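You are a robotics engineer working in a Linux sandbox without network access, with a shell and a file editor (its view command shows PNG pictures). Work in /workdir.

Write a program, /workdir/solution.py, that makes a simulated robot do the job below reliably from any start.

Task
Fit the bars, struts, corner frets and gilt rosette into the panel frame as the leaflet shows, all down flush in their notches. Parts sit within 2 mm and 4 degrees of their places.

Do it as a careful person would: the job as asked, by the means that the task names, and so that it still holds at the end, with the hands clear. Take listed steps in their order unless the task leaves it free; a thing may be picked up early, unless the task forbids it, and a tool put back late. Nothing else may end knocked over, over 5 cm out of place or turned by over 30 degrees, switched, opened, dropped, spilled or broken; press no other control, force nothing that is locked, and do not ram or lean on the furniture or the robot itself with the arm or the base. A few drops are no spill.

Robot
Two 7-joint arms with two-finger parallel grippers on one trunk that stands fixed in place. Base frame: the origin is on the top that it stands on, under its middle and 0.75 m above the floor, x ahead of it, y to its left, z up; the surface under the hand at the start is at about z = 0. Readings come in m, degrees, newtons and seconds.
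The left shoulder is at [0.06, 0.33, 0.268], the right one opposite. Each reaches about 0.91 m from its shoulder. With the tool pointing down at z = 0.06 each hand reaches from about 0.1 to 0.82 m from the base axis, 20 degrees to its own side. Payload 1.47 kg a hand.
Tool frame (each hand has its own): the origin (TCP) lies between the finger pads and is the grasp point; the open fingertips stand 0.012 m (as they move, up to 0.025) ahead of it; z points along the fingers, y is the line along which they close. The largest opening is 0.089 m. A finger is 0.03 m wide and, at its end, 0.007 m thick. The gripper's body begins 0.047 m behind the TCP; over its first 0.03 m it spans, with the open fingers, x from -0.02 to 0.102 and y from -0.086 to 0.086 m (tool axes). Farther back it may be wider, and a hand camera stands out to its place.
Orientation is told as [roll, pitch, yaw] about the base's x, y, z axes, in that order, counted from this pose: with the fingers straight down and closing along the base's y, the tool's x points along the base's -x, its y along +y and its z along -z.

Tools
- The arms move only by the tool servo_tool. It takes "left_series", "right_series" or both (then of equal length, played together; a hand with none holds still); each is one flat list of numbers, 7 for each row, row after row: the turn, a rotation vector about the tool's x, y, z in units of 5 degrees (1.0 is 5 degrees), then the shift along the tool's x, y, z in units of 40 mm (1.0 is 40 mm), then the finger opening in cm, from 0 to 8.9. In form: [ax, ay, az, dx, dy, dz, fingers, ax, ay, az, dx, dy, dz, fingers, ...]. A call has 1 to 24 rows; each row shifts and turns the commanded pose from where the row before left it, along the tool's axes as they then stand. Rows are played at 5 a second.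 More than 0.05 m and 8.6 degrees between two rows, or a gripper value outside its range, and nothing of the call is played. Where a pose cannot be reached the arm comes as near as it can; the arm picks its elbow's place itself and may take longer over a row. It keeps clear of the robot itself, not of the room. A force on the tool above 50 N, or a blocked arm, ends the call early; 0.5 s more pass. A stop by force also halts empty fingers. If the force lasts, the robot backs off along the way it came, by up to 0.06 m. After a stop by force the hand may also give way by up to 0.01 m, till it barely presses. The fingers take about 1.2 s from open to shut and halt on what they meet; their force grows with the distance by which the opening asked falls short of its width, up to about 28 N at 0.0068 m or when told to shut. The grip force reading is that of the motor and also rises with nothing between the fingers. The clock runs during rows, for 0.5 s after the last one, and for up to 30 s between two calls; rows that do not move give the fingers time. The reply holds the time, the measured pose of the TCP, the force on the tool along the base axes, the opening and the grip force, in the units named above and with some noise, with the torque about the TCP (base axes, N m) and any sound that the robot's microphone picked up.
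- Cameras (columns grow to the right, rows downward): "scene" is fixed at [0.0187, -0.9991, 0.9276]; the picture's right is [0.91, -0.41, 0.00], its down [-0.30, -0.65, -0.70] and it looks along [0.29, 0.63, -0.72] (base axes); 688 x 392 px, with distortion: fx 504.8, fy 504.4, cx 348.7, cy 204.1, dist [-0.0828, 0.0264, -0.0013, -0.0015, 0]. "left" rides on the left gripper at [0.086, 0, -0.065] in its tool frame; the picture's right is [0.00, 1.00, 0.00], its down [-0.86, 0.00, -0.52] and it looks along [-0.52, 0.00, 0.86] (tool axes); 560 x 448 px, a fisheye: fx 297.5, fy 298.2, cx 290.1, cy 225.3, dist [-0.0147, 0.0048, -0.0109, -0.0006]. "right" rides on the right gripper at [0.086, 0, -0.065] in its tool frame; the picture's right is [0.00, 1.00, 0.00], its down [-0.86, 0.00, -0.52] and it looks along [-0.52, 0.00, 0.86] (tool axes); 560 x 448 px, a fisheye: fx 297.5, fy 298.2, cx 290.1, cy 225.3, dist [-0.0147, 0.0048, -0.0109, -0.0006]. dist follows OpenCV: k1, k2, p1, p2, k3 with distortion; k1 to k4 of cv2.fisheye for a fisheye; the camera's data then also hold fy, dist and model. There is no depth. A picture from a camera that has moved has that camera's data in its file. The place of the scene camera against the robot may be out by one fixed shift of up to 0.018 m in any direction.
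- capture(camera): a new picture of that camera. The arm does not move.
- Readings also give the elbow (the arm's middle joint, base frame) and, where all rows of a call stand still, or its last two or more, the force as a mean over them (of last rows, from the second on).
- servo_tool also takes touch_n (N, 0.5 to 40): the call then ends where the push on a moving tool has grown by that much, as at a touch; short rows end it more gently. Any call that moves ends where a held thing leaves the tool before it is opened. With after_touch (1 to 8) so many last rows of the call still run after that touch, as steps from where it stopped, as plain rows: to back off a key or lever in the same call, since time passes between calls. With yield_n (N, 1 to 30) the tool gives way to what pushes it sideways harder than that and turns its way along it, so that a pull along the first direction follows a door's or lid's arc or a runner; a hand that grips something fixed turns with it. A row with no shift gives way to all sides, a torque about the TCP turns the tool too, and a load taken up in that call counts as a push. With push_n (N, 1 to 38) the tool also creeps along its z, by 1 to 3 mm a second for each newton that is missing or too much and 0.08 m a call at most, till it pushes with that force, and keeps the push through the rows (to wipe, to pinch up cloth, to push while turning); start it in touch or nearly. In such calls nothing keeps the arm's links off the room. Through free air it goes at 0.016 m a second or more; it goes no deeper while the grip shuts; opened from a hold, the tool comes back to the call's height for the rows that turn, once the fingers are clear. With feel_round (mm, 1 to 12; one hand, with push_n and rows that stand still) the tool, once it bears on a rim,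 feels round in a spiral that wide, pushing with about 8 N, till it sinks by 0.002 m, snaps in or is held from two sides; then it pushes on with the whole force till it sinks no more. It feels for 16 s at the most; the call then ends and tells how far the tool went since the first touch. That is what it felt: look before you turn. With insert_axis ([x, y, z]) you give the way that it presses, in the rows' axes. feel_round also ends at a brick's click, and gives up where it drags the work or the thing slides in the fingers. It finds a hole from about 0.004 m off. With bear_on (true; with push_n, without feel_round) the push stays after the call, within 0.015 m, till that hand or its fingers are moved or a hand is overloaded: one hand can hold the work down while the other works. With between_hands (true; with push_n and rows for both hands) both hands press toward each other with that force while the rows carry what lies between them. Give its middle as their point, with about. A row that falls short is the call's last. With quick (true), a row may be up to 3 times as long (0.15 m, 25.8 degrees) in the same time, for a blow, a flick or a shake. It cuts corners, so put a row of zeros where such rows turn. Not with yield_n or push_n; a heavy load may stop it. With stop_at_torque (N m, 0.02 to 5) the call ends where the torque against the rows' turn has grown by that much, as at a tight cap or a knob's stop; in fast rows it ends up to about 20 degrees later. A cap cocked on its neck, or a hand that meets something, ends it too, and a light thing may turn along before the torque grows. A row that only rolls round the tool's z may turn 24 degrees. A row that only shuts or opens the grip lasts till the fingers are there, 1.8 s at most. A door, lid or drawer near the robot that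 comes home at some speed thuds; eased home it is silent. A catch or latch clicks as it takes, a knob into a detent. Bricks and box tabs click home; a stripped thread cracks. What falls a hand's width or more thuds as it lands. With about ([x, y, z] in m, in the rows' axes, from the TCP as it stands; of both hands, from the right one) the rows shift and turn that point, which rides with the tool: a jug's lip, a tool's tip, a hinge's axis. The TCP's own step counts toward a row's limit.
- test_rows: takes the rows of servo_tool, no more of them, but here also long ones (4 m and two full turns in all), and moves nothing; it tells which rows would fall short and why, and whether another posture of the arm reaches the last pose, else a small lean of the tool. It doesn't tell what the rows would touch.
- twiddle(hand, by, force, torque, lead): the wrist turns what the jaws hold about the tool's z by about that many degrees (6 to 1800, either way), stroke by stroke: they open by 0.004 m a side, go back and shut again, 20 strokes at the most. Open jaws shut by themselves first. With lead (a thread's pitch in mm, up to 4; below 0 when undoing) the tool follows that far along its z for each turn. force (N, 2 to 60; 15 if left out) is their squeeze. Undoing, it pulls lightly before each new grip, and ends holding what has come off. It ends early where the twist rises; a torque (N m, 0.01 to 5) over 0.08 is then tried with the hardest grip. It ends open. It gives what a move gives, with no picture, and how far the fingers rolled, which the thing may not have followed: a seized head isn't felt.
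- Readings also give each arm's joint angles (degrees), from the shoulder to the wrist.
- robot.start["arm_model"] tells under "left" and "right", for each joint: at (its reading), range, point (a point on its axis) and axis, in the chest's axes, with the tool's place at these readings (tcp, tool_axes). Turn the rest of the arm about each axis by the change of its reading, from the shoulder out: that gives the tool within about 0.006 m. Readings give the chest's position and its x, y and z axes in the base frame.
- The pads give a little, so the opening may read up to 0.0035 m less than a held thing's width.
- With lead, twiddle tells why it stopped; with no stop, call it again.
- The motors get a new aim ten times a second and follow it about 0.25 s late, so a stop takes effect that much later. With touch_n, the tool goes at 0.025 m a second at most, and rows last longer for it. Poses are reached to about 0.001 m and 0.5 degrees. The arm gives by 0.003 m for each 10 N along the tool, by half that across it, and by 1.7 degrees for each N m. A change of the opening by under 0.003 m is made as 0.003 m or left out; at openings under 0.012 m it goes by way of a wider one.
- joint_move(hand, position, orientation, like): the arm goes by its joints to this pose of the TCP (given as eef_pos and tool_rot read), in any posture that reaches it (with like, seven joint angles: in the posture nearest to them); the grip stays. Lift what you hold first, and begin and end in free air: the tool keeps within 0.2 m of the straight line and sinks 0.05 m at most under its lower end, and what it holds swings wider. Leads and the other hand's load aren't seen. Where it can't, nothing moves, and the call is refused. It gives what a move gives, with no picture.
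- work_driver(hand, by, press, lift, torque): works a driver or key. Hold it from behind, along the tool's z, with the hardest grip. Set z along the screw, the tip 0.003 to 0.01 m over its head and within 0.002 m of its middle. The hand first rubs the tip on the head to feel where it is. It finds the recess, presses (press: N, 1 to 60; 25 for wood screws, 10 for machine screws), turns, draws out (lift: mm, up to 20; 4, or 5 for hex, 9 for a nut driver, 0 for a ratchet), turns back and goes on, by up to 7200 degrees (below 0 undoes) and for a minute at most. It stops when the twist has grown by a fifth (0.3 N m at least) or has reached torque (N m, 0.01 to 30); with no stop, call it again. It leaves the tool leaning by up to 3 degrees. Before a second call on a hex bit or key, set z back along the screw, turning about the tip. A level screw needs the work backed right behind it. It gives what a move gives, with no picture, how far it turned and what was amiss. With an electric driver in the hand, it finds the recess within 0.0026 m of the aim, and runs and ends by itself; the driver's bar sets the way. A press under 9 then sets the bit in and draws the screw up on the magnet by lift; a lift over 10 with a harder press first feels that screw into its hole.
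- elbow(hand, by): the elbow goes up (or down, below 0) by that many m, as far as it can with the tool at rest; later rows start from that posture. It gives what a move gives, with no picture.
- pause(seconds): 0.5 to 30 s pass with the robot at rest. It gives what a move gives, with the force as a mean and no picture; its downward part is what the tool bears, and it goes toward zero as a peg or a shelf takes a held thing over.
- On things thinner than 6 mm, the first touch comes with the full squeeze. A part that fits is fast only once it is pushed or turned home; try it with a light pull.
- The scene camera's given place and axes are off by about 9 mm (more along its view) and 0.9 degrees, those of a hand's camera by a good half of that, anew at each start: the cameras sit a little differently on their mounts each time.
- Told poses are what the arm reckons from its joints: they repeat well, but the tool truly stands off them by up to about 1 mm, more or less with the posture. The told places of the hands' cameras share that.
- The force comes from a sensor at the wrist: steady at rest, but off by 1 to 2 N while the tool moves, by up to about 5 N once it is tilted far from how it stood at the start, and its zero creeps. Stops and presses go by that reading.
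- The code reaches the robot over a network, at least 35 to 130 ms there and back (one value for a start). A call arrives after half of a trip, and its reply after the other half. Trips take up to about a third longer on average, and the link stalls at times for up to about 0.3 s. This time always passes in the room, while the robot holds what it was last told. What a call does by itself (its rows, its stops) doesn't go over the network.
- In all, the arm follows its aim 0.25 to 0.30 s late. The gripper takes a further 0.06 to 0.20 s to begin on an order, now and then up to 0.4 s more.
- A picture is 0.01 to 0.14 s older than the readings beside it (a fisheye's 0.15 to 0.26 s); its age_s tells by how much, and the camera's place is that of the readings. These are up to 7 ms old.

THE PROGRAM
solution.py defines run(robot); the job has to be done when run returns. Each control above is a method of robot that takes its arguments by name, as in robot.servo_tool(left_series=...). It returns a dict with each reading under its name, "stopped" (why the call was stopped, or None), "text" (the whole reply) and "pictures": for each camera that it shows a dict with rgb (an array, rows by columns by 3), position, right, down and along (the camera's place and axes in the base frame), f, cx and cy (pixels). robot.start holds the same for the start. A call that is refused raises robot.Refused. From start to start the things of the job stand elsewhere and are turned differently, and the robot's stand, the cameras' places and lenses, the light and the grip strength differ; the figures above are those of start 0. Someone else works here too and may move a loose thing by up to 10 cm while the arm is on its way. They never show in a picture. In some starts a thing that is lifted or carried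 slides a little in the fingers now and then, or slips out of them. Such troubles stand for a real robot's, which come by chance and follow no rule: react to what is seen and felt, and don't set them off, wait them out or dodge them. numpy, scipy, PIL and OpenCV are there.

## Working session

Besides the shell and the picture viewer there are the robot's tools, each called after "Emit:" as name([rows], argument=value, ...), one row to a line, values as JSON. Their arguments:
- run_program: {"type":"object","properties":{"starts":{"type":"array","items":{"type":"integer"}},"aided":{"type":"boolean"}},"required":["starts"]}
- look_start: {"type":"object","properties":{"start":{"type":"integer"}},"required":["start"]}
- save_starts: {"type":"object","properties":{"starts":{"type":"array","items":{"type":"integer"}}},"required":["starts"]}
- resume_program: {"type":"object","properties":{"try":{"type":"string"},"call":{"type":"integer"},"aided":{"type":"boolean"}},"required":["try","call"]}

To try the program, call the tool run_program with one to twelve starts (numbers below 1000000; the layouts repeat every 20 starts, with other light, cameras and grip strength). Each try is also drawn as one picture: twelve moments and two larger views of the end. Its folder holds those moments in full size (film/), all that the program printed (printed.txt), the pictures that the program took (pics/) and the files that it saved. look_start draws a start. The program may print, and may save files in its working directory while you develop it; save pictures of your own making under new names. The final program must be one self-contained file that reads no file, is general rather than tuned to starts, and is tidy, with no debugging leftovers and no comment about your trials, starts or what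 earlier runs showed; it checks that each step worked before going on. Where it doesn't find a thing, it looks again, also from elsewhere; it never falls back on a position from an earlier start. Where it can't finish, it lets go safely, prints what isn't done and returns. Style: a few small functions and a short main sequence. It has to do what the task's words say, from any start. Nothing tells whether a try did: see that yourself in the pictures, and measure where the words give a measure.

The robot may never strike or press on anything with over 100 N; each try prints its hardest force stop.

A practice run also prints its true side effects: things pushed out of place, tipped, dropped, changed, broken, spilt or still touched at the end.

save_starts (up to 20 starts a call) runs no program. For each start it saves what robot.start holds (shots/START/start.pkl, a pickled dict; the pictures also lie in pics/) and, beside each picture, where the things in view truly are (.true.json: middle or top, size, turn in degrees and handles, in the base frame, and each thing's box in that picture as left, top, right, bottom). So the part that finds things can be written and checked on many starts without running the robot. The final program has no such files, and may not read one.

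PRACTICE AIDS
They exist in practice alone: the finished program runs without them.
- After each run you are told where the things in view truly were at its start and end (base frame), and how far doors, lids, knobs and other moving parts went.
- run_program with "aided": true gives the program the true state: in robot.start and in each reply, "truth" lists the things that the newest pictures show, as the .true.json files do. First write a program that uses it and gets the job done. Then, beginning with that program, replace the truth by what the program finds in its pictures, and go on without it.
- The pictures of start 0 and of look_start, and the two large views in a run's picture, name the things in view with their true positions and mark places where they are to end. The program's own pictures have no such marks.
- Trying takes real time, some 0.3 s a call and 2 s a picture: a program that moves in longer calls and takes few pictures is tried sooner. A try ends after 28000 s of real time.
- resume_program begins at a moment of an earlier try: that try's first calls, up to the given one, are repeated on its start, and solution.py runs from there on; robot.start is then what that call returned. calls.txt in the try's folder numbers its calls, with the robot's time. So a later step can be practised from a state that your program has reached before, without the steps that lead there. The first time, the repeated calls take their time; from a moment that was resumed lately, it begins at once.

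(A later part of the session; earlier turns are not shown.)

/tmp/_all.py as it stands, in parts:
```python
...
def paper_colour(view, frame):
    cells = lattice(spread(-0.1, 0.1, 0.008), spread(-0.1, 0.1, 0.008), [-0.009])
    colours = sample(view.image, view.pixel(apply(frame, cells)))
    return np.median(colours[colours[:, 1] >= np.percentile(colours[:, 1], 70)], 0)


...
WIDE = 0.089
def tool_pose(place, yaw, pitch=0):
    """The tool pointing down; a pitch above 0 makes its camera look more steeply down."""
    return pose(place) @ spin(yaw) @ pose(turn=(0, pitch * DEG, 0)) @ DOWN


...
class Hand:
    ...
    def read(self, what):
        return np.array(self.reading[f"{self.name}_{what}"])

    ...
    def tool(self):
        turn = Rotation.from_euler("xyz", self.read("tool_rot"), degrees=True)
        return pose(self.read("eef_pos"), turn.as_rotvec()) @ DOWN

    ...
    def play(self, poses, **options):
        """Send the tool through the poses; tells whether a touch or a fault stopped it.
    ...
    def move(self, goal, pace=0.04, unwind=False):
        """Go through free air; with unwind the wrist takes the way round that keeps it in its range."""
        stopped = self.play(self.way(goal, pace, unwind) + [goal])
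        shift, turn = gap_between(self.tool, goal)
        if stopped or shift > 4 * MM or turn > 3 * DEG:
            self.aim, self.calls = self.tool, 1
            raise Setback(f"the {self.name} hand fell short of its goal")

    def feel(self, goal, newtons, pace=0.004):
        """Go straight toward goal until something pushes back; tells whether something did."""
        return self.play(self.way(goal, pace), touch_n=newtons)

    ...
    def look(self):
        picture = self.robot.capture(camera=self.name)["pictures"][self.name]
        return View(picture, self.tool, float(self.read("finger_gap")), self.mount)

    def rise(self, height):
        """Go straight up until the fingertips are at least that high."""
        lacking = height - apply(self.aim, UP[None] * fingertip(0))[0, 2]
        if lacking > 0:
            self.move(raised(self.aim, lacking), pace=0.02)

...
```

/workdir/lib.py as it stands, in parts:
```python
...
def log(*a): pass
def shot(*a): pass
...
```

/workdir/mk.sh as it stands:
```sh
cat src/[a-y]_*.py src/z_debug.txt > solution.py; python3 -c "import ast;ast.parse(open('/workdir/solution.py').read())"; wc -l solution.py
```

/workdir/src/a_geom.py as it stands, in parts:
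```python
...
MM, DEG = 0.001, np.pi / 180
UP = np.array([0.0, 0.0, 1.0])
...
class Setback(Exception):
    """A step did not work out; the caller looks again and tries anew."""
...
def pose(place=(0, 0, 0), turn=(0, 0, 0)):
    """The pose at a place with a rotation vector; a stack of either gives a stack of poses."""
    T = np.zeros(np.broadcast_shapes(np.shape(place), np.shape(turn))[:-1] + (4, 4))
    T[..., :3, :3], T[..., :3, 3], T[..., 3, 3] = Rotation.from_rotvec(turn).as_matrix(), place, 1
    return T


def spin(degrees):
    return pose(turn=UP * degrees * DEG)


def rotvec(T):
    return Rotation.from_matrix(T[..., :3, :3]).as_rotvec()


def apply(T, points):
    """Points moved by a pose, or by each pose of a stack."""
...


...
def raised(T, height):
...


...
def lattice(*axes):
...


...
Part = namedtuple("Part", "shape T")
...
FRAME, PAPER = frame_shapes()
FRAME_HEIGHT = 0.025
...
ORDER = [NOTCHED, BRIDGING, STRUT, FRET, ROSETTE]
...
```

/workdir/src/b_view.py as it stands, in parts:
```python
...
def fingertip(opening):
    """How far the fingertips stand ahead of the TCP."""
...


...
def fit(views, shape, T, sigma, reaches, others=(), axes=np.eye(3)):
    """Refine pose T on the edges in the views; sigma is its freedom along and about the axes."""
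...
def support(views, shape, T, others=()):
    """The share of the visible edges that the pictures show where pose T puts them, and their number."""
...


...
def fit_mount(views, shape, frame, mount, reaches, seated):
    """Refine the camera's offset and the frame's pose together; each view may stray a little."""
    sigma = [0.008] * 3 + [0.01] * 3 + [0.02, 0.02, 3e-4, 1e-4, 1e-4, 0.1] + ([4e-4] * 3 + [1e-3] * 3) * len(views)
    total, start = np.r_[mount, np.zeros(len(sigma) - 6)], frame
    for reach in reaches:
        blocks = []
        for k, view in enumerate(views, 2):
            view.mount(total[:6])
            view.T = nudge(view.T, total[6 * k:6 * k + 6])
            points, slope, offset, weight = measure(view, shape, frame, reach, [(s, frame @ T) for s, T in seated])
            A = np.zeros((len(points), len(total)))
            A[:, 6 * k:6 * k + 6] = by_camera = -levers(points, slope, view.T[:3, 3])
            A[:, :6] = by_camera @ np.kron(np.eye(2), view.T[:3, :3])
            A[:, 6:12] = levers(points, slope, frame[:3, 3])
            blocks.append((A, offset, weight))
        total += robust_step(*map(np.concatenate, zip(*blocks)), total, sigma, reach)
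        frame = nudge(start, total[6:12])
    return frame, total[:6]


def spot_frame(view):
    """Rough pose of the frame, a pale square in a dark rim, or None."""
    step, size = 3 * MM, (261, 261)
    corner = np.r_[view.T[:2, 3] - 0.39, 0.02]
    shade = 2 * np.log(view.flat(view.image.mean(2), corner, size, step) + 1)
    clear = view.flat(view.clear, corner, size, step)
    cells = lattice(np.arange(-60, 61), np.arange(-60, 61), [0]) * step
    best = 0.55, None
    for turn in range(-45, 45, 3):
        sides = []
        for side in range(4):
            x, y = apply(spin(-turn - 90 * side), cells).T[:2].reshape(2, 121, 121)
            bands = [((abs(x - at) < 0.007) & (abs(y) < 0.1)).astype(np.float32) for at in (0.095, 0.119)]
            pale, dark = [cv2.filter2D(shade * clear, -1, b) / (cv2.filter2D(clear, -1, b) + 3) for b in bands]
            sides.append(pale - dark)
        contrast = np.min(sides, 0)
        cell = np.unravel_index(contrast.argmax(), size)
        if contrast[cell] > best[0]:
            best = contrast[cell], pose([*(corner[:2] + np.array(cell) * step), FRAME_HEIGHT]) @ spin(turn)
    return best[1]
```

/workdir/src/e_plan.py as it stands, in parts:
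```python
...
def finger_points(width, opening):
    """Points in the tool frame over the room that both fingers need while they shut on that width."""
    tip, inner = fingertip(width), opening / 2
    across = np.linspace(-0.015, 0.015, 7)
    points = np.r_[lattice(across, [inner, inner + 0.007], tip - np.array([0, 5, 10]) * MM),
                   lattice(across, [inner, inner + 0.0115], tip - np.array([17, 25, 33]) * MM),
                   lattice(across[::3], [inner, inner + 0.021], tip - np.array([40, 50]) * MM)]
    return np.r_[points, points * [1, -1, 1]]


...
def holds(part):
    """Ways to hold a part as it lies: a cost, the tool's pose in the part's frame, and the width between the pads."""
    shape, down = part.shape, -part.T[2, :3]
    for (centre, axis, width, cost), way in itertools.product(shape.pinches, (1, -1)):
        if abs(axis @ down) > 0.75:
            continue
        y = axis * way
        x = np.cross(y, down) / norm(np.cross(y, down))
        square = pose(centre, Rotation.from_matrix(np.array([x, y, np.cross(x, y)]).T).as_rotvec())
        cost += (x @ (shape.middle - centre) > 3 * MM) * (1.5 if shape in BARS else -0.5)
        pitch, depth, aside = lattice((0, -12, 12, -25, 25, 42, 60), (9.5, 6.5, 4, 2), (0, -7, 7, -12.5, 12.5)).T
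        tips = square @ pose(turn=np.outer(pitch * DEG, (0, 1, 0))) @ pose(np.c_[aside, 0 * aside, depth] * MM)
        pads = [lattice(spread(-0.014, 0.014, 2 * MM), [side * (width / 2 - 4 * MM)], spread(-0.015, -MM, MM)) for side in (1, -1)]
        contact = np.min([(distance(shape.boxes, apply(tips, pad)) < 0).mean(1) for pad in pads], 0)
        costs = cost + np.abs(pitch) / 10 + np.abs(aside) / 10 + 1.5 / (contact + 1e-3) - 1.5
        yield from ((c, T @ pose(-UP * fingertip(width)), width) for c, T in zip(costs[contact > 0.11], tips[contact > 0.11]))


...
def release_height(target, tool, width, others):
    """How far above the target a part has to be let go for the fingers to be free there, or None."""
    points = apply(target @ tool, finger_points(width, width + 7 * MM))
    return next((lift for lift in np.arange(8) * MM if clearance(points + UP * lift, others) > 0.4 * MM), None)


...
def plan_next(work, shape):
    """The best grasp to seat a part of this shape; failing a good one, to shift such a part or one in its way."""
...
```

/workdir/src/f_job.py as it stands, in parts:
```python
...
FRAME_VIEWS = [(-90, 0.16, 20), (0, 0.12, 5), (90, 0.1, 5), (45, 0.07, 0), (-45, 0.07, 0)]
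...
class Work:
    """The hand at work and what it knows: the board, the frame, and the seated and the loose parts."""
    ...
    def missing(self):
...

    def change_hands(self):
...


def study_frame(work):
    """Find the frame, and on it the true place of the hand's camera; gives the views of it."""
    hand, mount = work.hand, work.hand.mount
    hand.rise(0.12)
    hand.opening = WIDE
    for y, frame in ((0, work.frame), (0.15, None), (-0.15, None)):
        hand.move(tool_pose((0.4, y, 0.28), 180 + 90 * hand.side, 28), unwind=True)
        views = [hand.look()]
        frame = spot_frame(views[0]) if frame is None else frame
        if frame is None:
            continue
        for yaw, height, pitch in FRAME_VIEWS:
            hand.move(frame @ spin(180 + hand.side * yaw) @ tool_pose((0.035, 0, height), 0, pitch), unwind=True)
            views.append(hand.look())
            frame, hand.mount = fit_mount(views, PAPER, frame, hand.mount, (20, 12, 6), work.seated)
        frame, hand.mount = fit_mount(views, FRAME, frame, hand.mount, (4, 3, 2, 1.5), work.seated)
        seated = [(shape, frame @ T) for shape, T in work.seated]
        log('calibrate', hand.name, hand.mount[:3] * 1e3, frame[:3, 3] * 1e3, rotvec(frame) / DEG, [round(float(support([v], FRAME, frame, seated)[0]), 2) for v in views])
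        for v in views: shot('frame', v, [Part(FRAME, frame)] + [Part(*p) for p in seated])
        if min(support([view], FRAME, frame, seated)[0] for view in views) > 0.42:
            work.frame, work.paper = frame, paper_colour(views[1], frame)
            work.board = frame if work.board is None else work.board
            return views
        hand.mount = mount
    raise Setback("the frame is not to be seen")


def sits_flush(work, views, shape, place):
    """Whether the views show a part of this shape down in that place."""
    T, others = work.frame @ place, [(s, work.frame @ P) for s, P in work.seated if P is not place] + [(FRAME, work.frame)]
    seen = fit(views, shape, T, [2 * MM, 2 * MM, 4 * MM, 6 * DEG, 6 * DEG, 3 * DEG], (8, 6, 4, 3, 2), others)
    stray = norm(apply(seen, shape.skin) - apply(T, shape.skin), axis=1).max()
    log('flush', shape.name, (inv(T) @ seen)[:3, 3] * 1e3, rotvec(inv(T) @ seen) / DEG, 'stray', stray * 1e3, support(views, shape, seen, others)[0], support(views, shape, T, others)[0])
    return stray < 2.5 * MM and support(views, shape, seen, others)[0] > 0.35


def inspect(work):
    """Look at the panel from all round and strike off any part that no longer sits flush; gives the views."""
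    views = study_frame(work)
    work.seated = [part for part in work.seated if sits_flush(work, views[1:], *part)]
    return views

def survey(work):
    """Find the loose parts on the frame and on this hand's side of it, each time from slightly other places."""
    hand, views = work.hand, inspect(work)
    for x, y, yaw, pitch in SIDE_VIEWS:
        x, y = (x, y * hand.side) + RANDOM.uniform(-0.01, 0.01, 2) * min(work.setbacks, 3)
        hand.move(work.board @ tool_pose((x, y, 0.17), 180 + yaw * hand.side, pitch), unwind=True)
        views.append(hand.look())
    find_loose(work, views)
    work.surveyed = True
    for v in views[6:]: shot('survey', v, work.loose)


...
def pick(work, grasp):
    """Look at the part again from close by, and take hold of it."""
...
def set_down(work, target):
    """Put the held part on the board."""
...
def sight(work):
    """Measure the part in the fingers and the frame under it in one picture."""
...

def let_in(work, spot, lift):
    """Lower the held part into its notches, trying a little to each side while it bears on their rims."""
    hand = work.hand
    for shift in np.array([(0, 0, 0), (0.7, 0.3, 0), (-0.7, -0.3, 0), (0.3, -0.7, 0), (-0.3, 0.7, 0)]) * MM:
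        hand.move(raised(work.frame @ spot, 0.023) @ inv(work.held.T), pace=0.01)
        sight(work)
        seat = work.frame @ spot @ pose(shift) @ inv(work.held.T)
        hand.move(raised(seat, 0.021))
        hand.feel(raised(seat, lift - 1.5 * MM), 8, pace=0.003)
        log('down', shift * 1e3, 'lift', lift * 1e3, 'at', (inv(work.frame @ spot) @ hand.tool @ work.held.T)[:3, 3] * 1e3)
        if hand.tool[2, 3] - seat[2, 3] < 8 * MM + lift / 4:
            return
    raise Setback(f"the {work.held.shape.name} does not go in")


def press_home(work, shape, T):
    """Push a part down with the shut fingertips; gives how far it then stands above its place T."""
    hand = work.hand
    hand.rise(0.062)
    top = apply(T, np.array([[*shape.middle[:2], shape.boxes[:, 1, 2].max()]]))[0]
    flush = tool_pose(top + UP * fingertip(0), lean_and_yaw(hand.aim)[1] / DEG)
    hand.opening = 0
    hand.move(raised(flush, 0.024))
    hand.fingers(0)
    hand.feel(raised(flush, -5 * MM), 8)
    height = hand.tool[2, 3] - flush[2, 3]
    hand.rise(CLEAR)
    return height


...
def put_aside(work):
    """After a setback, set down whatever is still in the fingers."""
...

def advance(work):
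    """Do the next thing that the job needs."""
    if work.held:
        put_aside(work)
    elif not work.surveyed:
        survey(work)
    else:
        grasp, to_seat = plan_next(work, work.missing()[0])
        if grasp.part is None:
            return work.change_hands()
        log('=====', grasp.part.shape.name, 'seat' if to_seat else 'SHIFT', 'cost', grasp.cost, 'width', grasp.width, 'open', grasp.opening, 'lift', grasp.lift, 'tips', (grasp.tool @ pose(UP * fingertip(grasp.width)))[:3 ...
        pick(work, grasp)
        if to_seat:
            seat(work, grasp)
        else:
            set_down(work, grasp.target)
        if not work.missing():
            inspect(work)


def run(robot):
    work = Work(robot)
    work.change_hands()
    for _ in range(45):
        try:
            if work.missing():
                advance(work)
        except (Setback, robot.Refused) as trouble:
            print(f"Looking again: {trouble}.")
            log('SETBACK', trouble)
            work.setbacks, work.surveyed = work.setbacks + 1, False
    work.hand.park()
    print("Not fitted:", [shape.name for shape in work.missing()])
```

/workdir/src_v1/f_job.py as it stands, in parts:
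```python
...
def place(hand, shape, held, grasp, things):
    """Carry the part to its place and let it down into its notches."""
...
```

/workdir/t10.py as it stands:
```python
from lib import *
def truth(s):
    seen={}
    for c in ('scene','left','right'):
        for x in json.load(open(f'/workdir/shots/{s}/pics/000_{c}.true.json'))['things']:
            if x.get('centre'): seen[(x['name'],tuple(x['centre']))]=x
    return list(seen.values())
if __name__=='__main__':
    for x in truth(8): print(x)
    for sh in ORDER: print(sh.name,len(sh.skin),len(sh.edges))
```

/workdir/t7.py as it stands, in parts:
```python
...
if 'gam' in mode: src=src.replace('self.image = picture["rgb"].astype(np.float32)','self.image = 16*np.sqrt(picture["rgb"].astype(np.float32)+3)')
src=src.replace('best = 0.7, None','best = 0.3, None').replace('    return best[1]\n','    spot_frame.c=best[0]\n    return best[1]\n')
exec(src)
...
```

```bash
cd /workdir && python3 - <<'E'
p='src/e_plan.py'; s=open(p).read()
s=s.replace("""tip - np.array([0, 5, 10]) * MM),
                   lattice(across, [inner, inner + 0.0115], tip - np.array([17, 25, 33]) * MM),""","""tip - np.array([0, 4]) * MM),
                   lattice(across, [inner, inner + 0.007, inner + 0.012], tip - np.array([8, 16, 24, 32]) * MM),""")
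s=s.replace("(9.5, 6.5, 4, 2), (0,","(9.5, 6.5, 4, 2, 0, -1.5), (0,")
s=s.replace("np.arange(8) * MM if","np.arange(5) * MM if")
open(p,'w').write(s)

p='src/b_view.py'; s=open(p).read()
s=s.replace("best = 0.55, None","best = 0.3, None")
s=s.replace("""    total, start = np.r_[mount, np.zeros(len(sigma) - 6)], frame
""","""    total = np.r_[mount, np.zeros(len(sigma) - 6)]
    start = frame = pose([*frame[:2, 3], FRAME_HEIGHT], UP * rotvec(frame)[2])
""")
open(p,'w').write(s)

p='src/f_job.py'; s=open(p).read()
a=s.index('def study_frame'); b=s.index('def survey')
s=s[:a]+'''def study_frame(work):
    """Find the frame, and on it the true place of the hand's camera; gives the views of it."""
    hand = work.hand
    hand.rise(0.12)
    hand.opening = WIDE
    for y, frame in ((0, work.frame), (0, None), (0.15 * hand.side, None)):
        hand.move(tool_pose((0.4, y, 0.28), 180 + 90 * hand.side, 28), unwind=True)
        views = [hand.look()]
        frame = spot_frame(views[0]) if frame is None else frame
        if frame is None:
            continue
        for yaw, height, pitch in FRAME_VIEWS:
            hand.move(frame @ spin(180 + hand.side * yaw) @ tool_pose((0.035, 0, height), 0, pitch), unwind=True)
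            views.append(hand.look())
        frame, mount = fit_mount(views, PAPER, frame, hand.mount, (30, 18, 11, 7, 4), work.seated)
        frame, mount = fit_mount(views, FRAME, frame, mount, (4, 3, 2, 1.5), work.seated)
        seated = [(shape, frame @ T) for shape, T in work.seated]
        log('calibrate', hand.name, mount[:3] * 1e3, frame[:3, 3] * 1e3, rotvec(frame) / DEG, [round(float(support([v], FRAME, frame, seated)[0]), 2) for v in views])
        for v in views: shot('frame', v, [Part(FRAME, frame)] + [Part(*p) for p in seated])
        if min(support([view], FRAME, frame, seated)[0] for view in views) > 0.42:
            work.frame, work.paper, hand.mount = frame, paper_colour(views[1], frame), mount
            work.board = frame if work.board is None else work.board
            return views
    raise Setback("the frame is not to be seen")


def sits_flush(work, views, shape, place):
    """Whether the views show a part of this shape down in that place."""
    T, others = work.frame @ place, [(s, work.frame @ P) for s, P in work.seated if P is not place] + [(FRAME, work.frame)]
    seen = fit(views, shape, T, [2 * MM, 2 * MM, 4 * MM, 6 * DEG, 6 * DEG, 3 * DEG], (8, 6, 4, 3, 2), others)
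    stray = norm(apply(seen, shape.skin) - apply(T, shape.skin), axis=1).max()
    log('   flush', any(P is place for _, P in work.seated), shape.name, (inv(T) @ seen)[:3, 3] * 1e3, rotvec(inv(T) @ seen) / DEG, 'stray', stray * 1e3, support(views, shape, seen, others)[0])
    return stray < 2.5 * MM and support(views, shape, seen, others)[0] > 0.48


def inspect(work):
    """Look at the panel from all round and note the places in which a part sits flush; gives the views."""
    views = study_frame(work)
    work.seated = [(shape, T) for shape in ORDER for T in shape.places if sits_flush(work, views[1:], shape, T)]
    return views


'''+s[b:]
a=s.index('def let_in'); b=s.index('def press_home')
s=s[:a]+'''def rub(hand, seat, radius):
    """Slide the held part round in a small circle while it bears down; gives its seat as it was felt."""
    row = np.arange(1, 21)
    out, angle = radius * np.minimum(np.minimum(row, 20 - row) / 2, 1), row * 30 * DEG
    depth = (hand.tool - seat)[2, 3] - np.minimum(1 + 0.12 * row, 3) * MM
    hand.play(list(pose(np.c_[out * np.cos(angle), out * np.sin(angle), depth]) @ seat))
    return pose((hand.tool - hand.aim)[:3, 3] * [1, 1, 0]) @ seat


def let_in(work, spot, lift):
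    """Lower the held part into its notches until it is lift above its seat, rubbing it round where it catches."""
    hand = work.hand
    for _ in range(2):
        hand.move(raised(work.frame @ spot, 0.023) @ inv(work.held.T), pace=0.01)
        sight(work)
        seat = work.frame @ spot @ inv(work.held.T)
        hand.move(raised(seat, 0.021))
        for radius in (1.2, 1.2, 1.6, 1.6, 2, 2):
            hand.feel(raised(seat, lift - 1.5 * MM), 4, pace=0.003)
            log('down', 'lift', lift * 1e3, 'at', (inv(work.frame @ spot) @ hand.tool @ work.held.T)[:3, 3] * 1e3)
            if (hand.tool - seat)[2, 3] < lift + 1.2 * MM:
                return
            seat = rub(hand, seat, radius * MM)
    raise Setback(f"the {work.held.shape.name} does not go in")


'''+s[b:]
a=s.index('def advance')
s=s[:a]+'''def advance(work):
    """Do the next thing that the job needs."""
    if work.held:
        return put_aside(work)
    if not work.surveyed:
        return survey(work)
    shape = work.missing()[0]
    grasp, to_seat = plan_next(work, shape)
    if grasp.part is None:
        work.change_hands()
        raise Setback(f"the {work.other.name} hand finds no {shape.name} to take")
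    log('=====', grasp.part.shape.name, 'seat' if to_seat else 'SHIFT', 'cost', grasp.cost, 'width', grasp.width, 'open', grasp.opening, 'lift', grasp.lift, 'tips', (grasp.tool @ pose(UP * fingertip(grasp.width)))[:3, 3] * 1e3, grasp.tool[:3, 2], 'at', grasp.part.T[:3, 3] * 1e3, grasp.part.T[2, :3], 't', work.hand.reading['clock'])
    pick(work, grasp)
    if to_seat:
        seat(work, grasp)
    else:
        set_down(work, grasp.target)
    if not work.missing():
        inspect(work)


def attempt(work, step):
    """Run a step; after a setback the hand has to look round again."""
    try:
        step(work)
    except (Setback, work.hand.robot.Refused) as trouble:
        print(f"Looking again: {trouble}.")
        log('SETBACK', trouble, work.hand.reading['clock'])
        work.setbacks, work.surveyed = work.setbacks + 1, False


def run(robot):
    work = Work(robot)
    attempt(work, Work.change_hands)
    for _ in range(80):
        if work.missing() and work.setbacks < 6:
            attempt(work, advance)
    if work.held:
        attempt(work, put_aside)
    attempt(work, Work.change_hands)
    print("Not fitted:", ", ".join(shape.name for shape in work.missing()) or "nothing")
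'''
open(p,'w').write(s)
E
sh mk.sh; export OMP_NUM_THREADS=1 OPENBLAS_NUM_THREADS=1; (C=9 python3 t13.py 0,2,3,7,8 > /tmp/a &  C=9 python3 t13.py 12,14,18,19 > /tmp/b; wait); cat /tmp/a /tmp/b | cut -c1-170
```

```text
1061 solution.py
0 corner fret seat 11.3 w 12 tips [-0.   13.98  6.16] z [ 0.   -0.42 -0.91] open 24 lift 3 lean 25 tilt 0 at [-135.5  -212.92   -4.62] 3.1
0 corner fret seat 23.8 w 12 tips [26.21  0.    5.77] z [ 0.53  0.   -0.85] open 24 lift 0 lean 27 tilt 41 at [ 167.19 -275.35   -2.9 ] 1.2
2 left 4 4.7
2 right 9 5.3
2 corner fret seat 10.3 w 12 tips [24.35  0.    2.69] z [ 0.42  0.   -0.91] open 24 lift 3 lean 25 tilt 0 at [-114.77 -344.87   -4.58] 4.1
3 corner fret seat 12.5 w 12 tips [-0.   13.08  6.68] z [-0.   -0.59 -0.81] open 24 lift 0 lean 12 tilt 24 at [  23.59 -412.07  -17.08] 3.0
3 corner fret seat 22.9 w 12 tips [ 9.41  0.   11.43] z [-0.89  0.   -0.45] open 24 lift 1 lean 42 tilt 21 at [ 190.77 -351.52  -15.88] 1.9
7 notched bar seat 14.5 w 12 tips [62.   0.   2.5] z [-0.  0. -1.] open 17 lift 0 lean 0 tilt 0 at [ 37.39 314.77  -4.1 ] 3.0
7 corner fret SHIFT 9.5 w 59 tips [13.12 13.12 -1.5 ] z [-0.27 -0.27 -0.92] open 71 lift 0 lean 0 tilt 23 at [ -77.22 -413.08  -13.47] 3.1
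12 corner fret SHIFT 4.2 w 12 tips [-0.   22.15 -1.86] z [-0.   -0.21 -0.98] open 24 lift 0 lean 12 tilt 0 at [ -95.84 -381.38   -4.69] 2.1
14 corner fret SHIFT 1.8 w 12 tips [20.46 -0.   -1.25] z [-0.47 -0.   -0.88] open 24 lift 0 lean 0 tilt 28 at [ -12.48 -411.19  -14.56] 2.3
18 bridging bar seat 17.8 w 12 tips [-15.    0.    0.5] z [ 0.  0. -1.] open 24 lift 0 lean 0 tilt 0 at [-30.69 412.84 -16.19] 1.2
18 corner fret SHIFT 2.6 w 12 tips [-0.   22.15 -1.86] z [-0.   -0.21 -0.98] open 24 lift 0 lean 12 tilt 0 at [-105.97 -265.02   -4.72] 4.2
19 strut SHIFT 12.9 w 72 tips [ 0.   13.58  0.74] z [-0.    0.21 -0.98] open 84 lift 0 lean 12 tilt 0 at [ 136.89 -112.82   -4.73] 4.0
19 strut SHIFT 17.9 w 12 tips [-31.96  -0.     0.58] z [ 0.42 -0.   -0.91] open 24 lift 0 lean 25 tilt 0 at [ 133.57 -111.6    -4.51] 7.5
19 corner fret seat 11.7 w 12 tips [-0.   13.98  6.16] z [-0.   -0.42 -0.91] open 24 lift 3 lean 25 tilt 0 at [-168.54 -333.58   -4.52] 3.9
19 corner fret SHIFT 48.8 w 59 tips [21.21 21.21  7.9 ] z [ 0.63  0.63 -0.44] open 71 lift 0 lean 0 tilt 64 at [  84.24 -399.21    1.37] 2.6
```

```bash
cd /workdir && python3 - <<'E'
p='src/f_job.py'; s=open(p).read()
s=s.replace("""    if not work.missing():
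        inspect(work)
""","""    if not work.missing():
        work.surveyed = False
        inspect(work)
""")
open(p,'w').write(s)
E
sh mk.sh; export OMP_NUM_THREADS=1 OPENBLAS_NUM_THREADS=1; C=0 python3 t13.py 8 | cut -c1-170
```

```text
1062 solution.py
8 notched bar seat 0.5 w 12 tips [21. -0. -5.] z [-0. -0. -1.] open 24 lift 0 lean 0 tilt 0 at [  9.92 185.    -4.36] 1.0
8 notched bar seat 0.6 w 12 tips [-21.   0.  -5.] z [ 0.  0. -1.] open 24 lift 0 lean 0 tilt 0 at [  9.85 284.89  -4.55] 0.5
8 bridging bar seat 0.5 w 12 tips [-15.   0.  -5.] z [ 0.  0. -1.] open 24 lift 0 lean 0 tilt 0 at [  0.21 234.99  -4.46] 1.0
8 bridging bar seat 0.6 w 12 tips [-15.   0.  -5.] z [ 0.  0. -1.] open 24 lift 0 lean 0 tilt 0 at [ 20.25 334.85  -4.48] 0.5
8 strut seat 0.9 w 12 tips [-0. -0. -5.] z [-0. -0. -1.] open 24 lift 0 lean 0 tilt 0 at [ 103.17 -179.03   -4.58] 0.8
8 strut seat 1.0 w 12 tips [-0. -0. -5.] z [-0. -0. -1.] open 24 lift 0 lean 0 tilt 0 at [ 103.41 -228.97   -4.59] 0.6
8 strut seat 1.6 w 12 tips [ 0.  0. -2.] z [ 0.  0. -1.] open 24 lift 0 lean 0 tilt 0 at [  82.61 -297.04   -4.7 ] 0.4
8 strut seat 4.3 w 12 tips [ 0. -0. -2.] z [ 0. -0. -1.] open 24 lift 0 lean 0 tilt 0 at [ 144.8  -325.62   -4.85] 0.2
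8 corner fret seat 5.2 w 12 tips [ 0.   24.35  2.69] z [ 0.    0.42 -0.91] open 24 lift 3 lean 25 tilt 0 at [ -13.48 -187.17   -4.71] 8.6
8 corner fret seat 5.4 w 12 tips [24.35  0.    2.69] z [ 0.42  0.   -0.91] open 24 lift 3 lean 25 tilt 0 at [  13.79 -254.46   -4.63] 4.8
8 corner fret seat 5.7 w 12 tips [ 0.   24.35  2.69] z [ 0.    0.42 -0.91] open 24 lift 3 lean 25 tilt 0 at [ -83.33 -270.21   -4.65] 2.3
8 corner fret seat 8.1 w 12 tips [-0.   24.35  2.69] z [-0.    0.42 -0.91] open 24 lift 3 lean 25 tilt 0 at [ -16.17 -359.03   -4.69] 1.9
8 rosette seat 8.1 w 37 tips [-6.7   6.7  13.81] z [-0.41  0.41 -0.81] open 49 lift 0 lean 26 tilt 12 at [ -92.57 -410.24   -8.  ] 1.4
```

Emit:
run_program(starts=[44,45,46,49,51,55])

```text
start 44: the program ran to its end; ended at 771 s after 440 calls; force stops 0; side effects: none; picture: runs/012_start44/film.png
truly, at the start (base frame, m): notched bar middle [0.398, 0.159, 0.021], turned 0.0 degrees; notched bar middle [0.398, 0.259, 0.021], turned 1.0 degrees; bridging bar middle [0.388, 0.209, 0.021], turned -1.0 degrees; bridging bar middle [0.408, 0.309, 0.021], turned 0.0 degrees; short strut middle [0.493, -0.206, 0.021], turned 2.0 degrees; short strut middle [0.486, -0.263, 0.021], turned 171.0 degrees; short strut middle [0.533, -0.39, 0.021], turned 144.0 degrees; short strut middle [0.499, -0.323, 0.021], turned -38.0 degrees; corner fret middle [0.22, -0.267, 0.021], turned 179.0 degrees; corner fret middle [0.388, -0.296, 0.021], turned 180.0 degrees; corner fret middle [0.388, -0.371, 0.021], turned 0.0 degrees; corner fret middle [0.376, -0.216, 0.021], turned -41.0 degrees; gilt rosette middle [0.267, -0.397, 0.028], turned 137.0 degrees; panel frame middle [0.388, -0.026, 0.023], turned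 -90.0 degrees; lattice panel leaflet middle [0.672, -0.016, 0.133], turned -93.0 degrees; green work board middle [0.388, -0.026, 0.006], turned -90.0 degrees
truly, at the end (base frame, m): notched bar middle [0.43, -0.027, 0.025], turned -90.0 degrees; notched bar middle [0.346, -0.028, 0.025], turned -90.0 degrees; bridging bar middle [0.387, 0.015, 0.025], turned 0.0 degrees; bridging bar middle [0.388, -0.069, 0.025], turned 0.0 degrees; short strut middle [0.467, -0.026, 0.025], turned 0.0 degrees; short strut middle [0.387, 0.052, 0.025], turned -90.0 degrees; short strut middle [0.388, -0.106, 0.025], turned 91.0 degrees; short strut middle [0.309, -0.028, 0.025], turned 0.0 degrees; corner fret middle [0.293, 0.066, 0.025], turned 91.0 degrees; corner fret middle [0.294, -0.122, 0.025], turned -179.0 degrees; corner fret middle [0.388, -0.371, 0.021], turned 0.0 degrees; corner fret middle [0.376, -0.216, 0.021], turned -41.0 degrees; gilt rosette middle [0.267, -0.397, 0.028], turned 137.0 degrees; paper cup middle [0.29, -0.57, 0.075], turned -105.0 degrees; sip flap middle [0.388, -0.588, 0.018], turned to 0.0 degrees (shut 0.0, open 184.0); cup lid middle [0.415, -0.595, 0.009], turned -105.0 degrees
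truly, parts that move: sip flap turns from 0 (shut) to 184 (open) degrees: 0 at the start, 0 to 0 on the way, 0 at the end
Looking again: the left hand finds no strut to take.
Looking again: the fingers met something.
Looking again: the corner fret does not go in.
Looking again: the fingers met something.
Looking again: the right hand finds no notched bar to take.
Looking again: the left hand finds no corner fret to take.
Not fitted: corner fret, corner fret, rosette

start 45: the program ran to its end; ended at 700 s after 402 calls; force stops 0; side effects: none; picture: runs/012_start45/film.png
truly, at the start (base frame, m): notched bar middle [0.398, 0.209, 0.021], turned 0.0 degrees; notched bar middle [0.398, 0.309, 0.021], turned 1.0 degrees; bridging bar middle [0.388, 0.259, 0.021], turned -1.0 degrees; bridging bar middle [0.408, 0.359, 0.021], turned 0.0 degrees; short strut middle [0.493, -0.156, 0.021], turned 2.0 degrees; short strut middle [0.465, -0.282, 0.021], turned -7.0 degrees; short strut middle [0.493, -0.256, 0.021], turned 2.0 degrees; short strut middle [0.46, -0.342, 0.021], turned -103.0 degrees; corner fret middle [0.312, -0.149, 0.021], turned 57.0 degrees; corner fret middle [0.388, -0.246, 0.021], turned 180.0 degrees; corner fret middle [0.37, -0.344, 0.021], turned -160.0 degrees; corner fret middle [0.238, -0.223, 0.021], turned -127.0 degrees; gilt rosette middle [0.256, -0.332, 0.028], turned 165.0 degrees; panel frame middle [0.388, 0.024, 0.023], turned -90.0 degrees; green work board middle [0.388, 0.024, 0.006], turned -90.0 degrees; lattice panel leaflet middle [0.672, -0.005, 0.133], turned -90.0 degrees
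truly, at the end (base frame, m): notched bar middle [0.429, 0.024, 0.025], turned -90.0 degrees; notched bar middle [0.346, 0.024, 0.025], turned -90.0 degrees; bridging bar middle [0.388, 0.066, 0.025], turned 0.0 degrees; bridging bar middle [0.387, -0.018, 0.025], turned 0.0 degrees; short strut middle [0.467, 0.024, 0.025], turned 0.0 degrees; short strut middle [0.308, 0.024, 0.025], turned 0.0 degrees; short strut middle [0.387, 0.103, 0.025], turned 90.0 degrees; short strut middle [0.388, -0.055, 0.025], turned -90.0 degrees; corner fret middle [0.294, 0.119, 0.025], turned 90.0 degrees; corner fret middle [0.388, -0.246, 0.021], turned -180.0 degrees; corner fret middle [0.37, -0.344, 0.021], turned -160.0 degrees; corner fret middle [0.238, -0.223, 0.021], turned -127.0 degrees; gilt rosette middle [0.256, -0.332, 0.028], turned 165.0 degrees; paper cup middle [0.29, -0.52, 0.075], turned -105.0 degrees; sip flap middle [0.388, -0.538, 0.018], turned to 0.0 degrees (shut 0.0, open 184.0); cup lid middle [0.415, -0.545, 0.009], turned -105.0 degrees
truly, parts that move: sip flap turns from 0 (shut) to 184 (open) degrees: 0 at the start, 0 to 0 on the way, 0 at the end
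Looking again: the left hand finds no strut to take.
Looking again: the fingers met something.
Looking again: the fingers met something.
Looking again: the fingers met something.
Looking again: the fingers met something.
Looking again: the fingers met something.
Not fitted: corner fret, corner fret, corner fret, rosette

start 46: the program ran to its end; ended at 835 s after 428 calls; force stops 0; side effects: none; picture: runs/012_start46/film.png
truly, at the start (base frame, m): notched bar middle [0.398, 0.109, 0.021], turned 0.0 degrees; notched bar middle [0.472, 0.219, 0.021], turned 178.0 degrees; bridging bar middle [0.362, 0.182, 0.021], turned 177.0 degrees; bridging bar middle [0.408, 0.259, 0.021], turned 0.0 degrees; short strut middle [0.493, -0.256, 0.021], turned 2.0 degrees; short strut middle [0.417, -0.304, 0.021], turned -87.0 degrees; short strut middle [0.446, -0.449, 0.021], turned 29.0 degrees; short strut middle [0.529, -0.38, 0.021], turned -77.0 degrees; corner fret middle [0.388, -0.266, 0.021], turned -90.0 degrees; corner fret middle [0.485, -0.292, 0.021], turned 67.0 degrees; corner fret middle [0.24, -0.284, 0.021], turned 5.0 degrees; corner fret middle [0.308, -0.266, 0.021], turned -29.0 degrees; gilt rosette middle [0.276, -0.399, 0.028], turned -150.0 degrees; paper cup middle [0.29, -0.62, 0.075], turned -105.0 degrees; panel frame middle [0.388, -0.076, 0.023], turned -90.0 degrees; lattice panel leaflet middle [0.665, -0.09, 0.133], turned -91.0 degrees
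truly, at the end (base frame, m): notched bar middle [0.347, -0.076, 0.025], turned -90.0 degrees; notched bar middle [0.431, -0.076, 0.025], turned 90.0 degrees; bridging bar middle [0.389, -0.034, 0.025], turned 180.0 degrees; bridging bar middle [0.389, -0.118, 0.025], turned 0.0 degrees; short strut middle [0.468, -0.076, 0.025], turned 0.0 degrees; short strut middle [0.389, -0.155, 0.025], turned -90.0 degrees; short strut middle [0.389, 0.003, 0.025], turned 90.0 degrees; short strut middle [0.31, -0.076, 0.025], turned 0.0 degrees; corner fret middle [0.388, -0.266, 0.021], turned -90.0 degrees; corner fret middle [0.485, -0.292, 0.021], turned 67.0 degrees; corner fret middle [0.24, -0.284, 0.021], turned 5.0 degrees; corner fret middle [0.309, -0.266, 0.021], turned -29.0 degrees; gilt rosette middle [0.276, -0.399, 0.028], turned -150.0 degrees; paper cup middle [0.29, -0.62, 0.075], turned -105.0 degrees; sip flap middle [0.388, -0.638, 0.018], turned to 0.0 degrees (shut 0.0, open 184.0); cup lid middle [0.415, -0.645, 0.009], turned -105.0 degrees
truly, parts that move: sip flap turns from 0 (shut) to 184 (open) degrees: 0 at the start, 0 to 0 on the way, 0 at the end
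Looking again: the left hand finds no strut to take.
Looking again: the fingers met something.
Looking again: the right hand finds no notched bar to take.
Looking again: the left hand finds no corner fret to take.
Looking again: the fingers met something.
Looking again: the fingers met something.
Not fitted: corner fret, corner fret, corner fret, corner fret, rosette

start 49: the program ran to its end; ended at 660 s after 336 calls; force stops 0; side effects: none; picture: runs/012_start49/film.png
truly, at the start (base frame, m): notched bar middle [0.398, 0.159, 0.021], turned 0.0 degrees; notched bar middle [0.398, 0.259, 0.021], turned 1.0 degrees; bridging bar middle [0.388, 0.209, 0.021], turned -1.0 degrees; bridging bar middle [0.408, 0.309, 0.021], turned 0.0 degrees; short strut middle [0.493, -0.206, 0.021], turned 2.0 degrees; short strut middle [0.493, -0.256, 0.021], turned -2.0 degrees; short strut middle [0.426, -0.336, 0.021], turned -140.0 degrees; short strut middle [0.489, -0.387, 0.021], turned -89.0 degrees; corner fret middle [0.382, -0.18, 0.021], turned -87.0 degrees; corner fret middle [0.396, -0.262, 0.021], turned -147.0 degrees; corner fret middle [0.428, -0.417, 0.021], turned 172.0 degrees; corner fret middle [0.318, -0.216, 0.021], turned 90.0 degrees; gilt rosette middle [0.225, -0.329, 0.028], turned 73.0 degrees; panel frame middle [0.388, -0.026, 0.023], turned -90.0 degrees; green work board middle [0.388, -0.026, 0.006], turned -90.0 degrees; lattice panel leaflet middle [0.667, -0.074, 0.133], turned -89.0 degrees
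truly, at the end (base frame, m): notched bar middle [0.432, -0.035, 0.034], turned -86.0 degrees; notched bar middle [0.348, -0.041, 0.034], turned -86.0 degrees; bridging bar middle [0.387, 0.004, 0.031], turned 4.0 degrees; bridging bar middle [0.392, -0.08, 0.037], turned 4.0 degrees; short strut middle [0.493, -0.206, 0.021], turned 2.0 degrees; short strut middle [0.493, -0.256, 0.021], turned -2.0 degrees; short strut middle [0.426, -0.336, 0.021], turned -140.0 degrees; short strut middle [0.35, -0.306, 0.021], turned -60.0 degrees; corner fret middle [0.388, -0.184, 0.021], turned -81.0 degrees; corner fret middle [0.396, -0.262, 0.021], turned -147.0 degrees; corner fret middle [0.428, -0.417, 0.021], turned 172.0 degrees; corner fret middle [0.318, -0.216, 0.021], turned 90.0 degrees; gilt rosette middle [0.225, -0.329, 0.028], turned 73.0 degrees; paper cup middle [0.29, -0.57, 0.075], turned -105.0 degrees; sip flap middle [0.388, -0.588, 0.018], turned to 0.0 degrees (shut 0.0, open 184.0); cup lid middle [0.415, -0.595, 0.009], turned -105.0 degrees
truly, parts that move: sip flap turns from 0 (shut) to 184 (open) degrees: 0 at the start, 0 to 0 on the way, 0 at the end
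Looking again: the fingers met something.
Looking again: the left hand finds no strut to take.
Looking again: the strut does not go in.
Looking again: the frame is not to be seen.
Looking again: the frame is not to be seen.
Looking again: the frame is not to be seen.
Not fitted: strut, strut, strut, strut, corner fret, corner fret, corner fret, corner fret, rosette

start 51: the program ran to its end; ended at 589 s after 341 calls; force stops 0; side effects: none; picture: runs/012_start51/film.png
truly, at the start (base frame, m): notched bar middle [0.398, 0.209, 0.021], turned 0.0 degrees; notched bar middle [0.428, 0.336, 0.021], turned 175.0 degrees; bridging bar middle [0.388, 0.259, 0.021], turned -1.0 degrees; bridging bar middle [0.408, 0.359, 0.021], turned 0.0 degrees; short strut middle [0.492, -0.142, 0.021], turned -157.0 degrees; short strut middle [0.52, -0.223, 0.021], turned 9.0 degrees; short strut middle [0.46, -0.346, 0.021], turned 2.0 degrees; short strut middle [0.494, -0.277, 0.021], turned -4.0 degrees; corner fret middle [0.34, -0.337, 0.021], turned -162.0 degrees; corner fret middle [0.382, -0.213, 0.021], turned -175.0 degrees; corner fret middle [0.263, -0.358, 0.021], turned -86.0 degrees; corner fret middle [0.303, -0.146, 0.021], turned -101.0 degrees; gilt rosette middle [0.238, -0.254, 0.028], turned -140.0 degrees; panel frame middle [0.388, 0.024, 0.023], turned -90.0 degrees; green work board middle [0.388, 0.024, 0.006], turned -90.0 degrees; lattice panel leaflet middle [0.669, 0.104, 0.133], turned -91.0 degrees
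truly, at the end (base frame, m): notched bar middle [0.346, 0.024, 0.025], turned -90.0 degrees; notched bar middle [0.43, 0.024, 0.025], turned 90.0 degrees; bridging bar middle [0.388, -0.018, 0.025], turned 0.0 degrees; bridging bar middle [0.388, 0.066, 0.025], turned 0.0 degrees; short strut middle [0.388, 0.103, 0.025], turned -90.0 degrees; short strut middle [0.31, 0.024, 0.025], turned 0.0 degrees; short strut middle [0.388, -0.055, 0.025], turned 90.0 degrees; corner fret middle [0.34, -0.337, 0.021], turned -162.0 degrees; corner fret middle [0.382, -0.213, 0.021], turned -175.0 degrees; corner fret middle [0.263, -0.358, 0.021], turned -86.0 degrees; corner fret middle [0.303, -0.146, 0.021], turned -101.0 degrees; gilt rosette middle [0.238, -0.254, 0.028], turned -140.0 degrees; paper cup middle [0.29, -0.52, 0.075], turned -105.0 degrees; sip flap middle [0.388, -0.538, 0.018], turned to 0.0 degrees (shut 0.0, open 184.0); cup lid middle [0.415, -0.545, 0.009], turned -105.0 degrees; paper cup middle [0.285, -0.64, 0.075], turned -80.0 degrees
truly, parts that move: sip flap turns from 0 (shut) to 184 (open) degrees: 0 at the start, 0 to 0 on the way, 0 at the end
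Looking again: the left hand finds no strut to take.
Looking again: the right hand finds no notched bar to take.
Looking again: the left hand finds no strut to take.
Looking again: the right hand finds no notched bar to take.
Looking again: the left hand finds no strut to take.
Looking again: the fingers met something.
Not fitted: corner fret, corner fret, corner fret, corner fret, rosette

start 55: the program ran to its end; ended at 793 s after 428 calls; force stops 0; side effects: none; picture: runs/012_start55/film.png
truly, at the start (base frame, m): notched bar middle [0.348, 0.209, 0.021], turned 0.0 degrees; notched bar middle [0.348, 0.309, 0.021], turned 1.0 degrees; bridging bar middle [0.338, 0.259, 0.021], turned -1.0 degrees; bridging bar middle [0.358, 0.359, 0.021], turned 0.0 degrees; short strut middle [0.443, -0.156, 0.021], turned 2.0 degrees; short strut middle [0.443, -0.206, 0.021], turned -2.0 degrees; short strut middle [0.443, -0.256, 0.021], turned 2.0 degrees; short strut middle [0.348, -0.25, 0.021], turned 123.0 degrees; corner fret middle [0.184, -0.155, 0.021], turned 115.0 degrees; corner fret middle [0.403, -0.35, 0.021], turned -105.0 degrees; corner fret middle [0.241, -0.355, 0.021], turned -161.0 degrees; corner fret middle [0.321, -0.172, 0.021], turned 67.0 degrees; gilt rosette middle [0.248, -0.266, 0.028], turned -87.0 degrees; lattice panel leaflet middle [0.61, 0.01, 0.133], turned -90.0 degrees; panel frame middle [0.338, 0.024, 0.023], turned -90.0 degrees; cup lid middle [0.785, 0.211, 0.153], turned 10.0 degrees
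truly, at the end (base frame, m): notched bar middle [0.381, 0.025, 0.025], turned -90.0 degrees; notched bar middle [0.297, 0.025, 0.025], turned -90.0 degrees; bridging bar middle [0.339, 0.067, 0.025], turned 0.0 degrees; bridging bar middle [0.339, -0.017, 0.025], turned 0.0 degrees; short strut middle [0.26, 0.025, 0.025], turned 0.0 degrees; short strut middle [0.339, 0.104, 0.025], turned 91.0 degrees; short strut middle [0.418, 0.026, 0.025], turned 0.0 degrees; short strut middle [0.339, -0.054, 0.025], turned 90.0 degrees; corner fret middle [0.244, 0.119, 0.025], turned 90.0 degrees; corner fret middle [0.344, -0.259, 0.021], turned -90.0 degrees; corner fret middle [0.241, -0.355, 0.021], turned -161.0 degrees; corner fret middle [0.32, -0.173, 0.021], turned 68.0 degrees; gilt rosette middle [0.248, -0.266, 0.028], turned -87.0 degrees; paper cup middle [0.24, -0.52, 0.075], turned -105.0 degrees; sip flap middle [0.338, -0.538, 0.018], turned to 0.0 degrees (shut 0.0, open 184.0); cup lid middle [0.365, -0.545, 0.009], turned -105.0 degrees
truly, parts that move: sip flap turns from 0 (shut) to 184 (open) degrees: 0 at the start, 0 to 0 on the way, 0 at the end
Looking again: the left hand fell short of its goal.
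Looking again: the left hand finds no strut to take.
Looking again: the corner fret does not go in.
Looking again: the fingers met something.
Looking again: the fingers met something.
Looking again: the fingers met something.
Not fitted: corner fret, corner fret, corner fret, rosette
```

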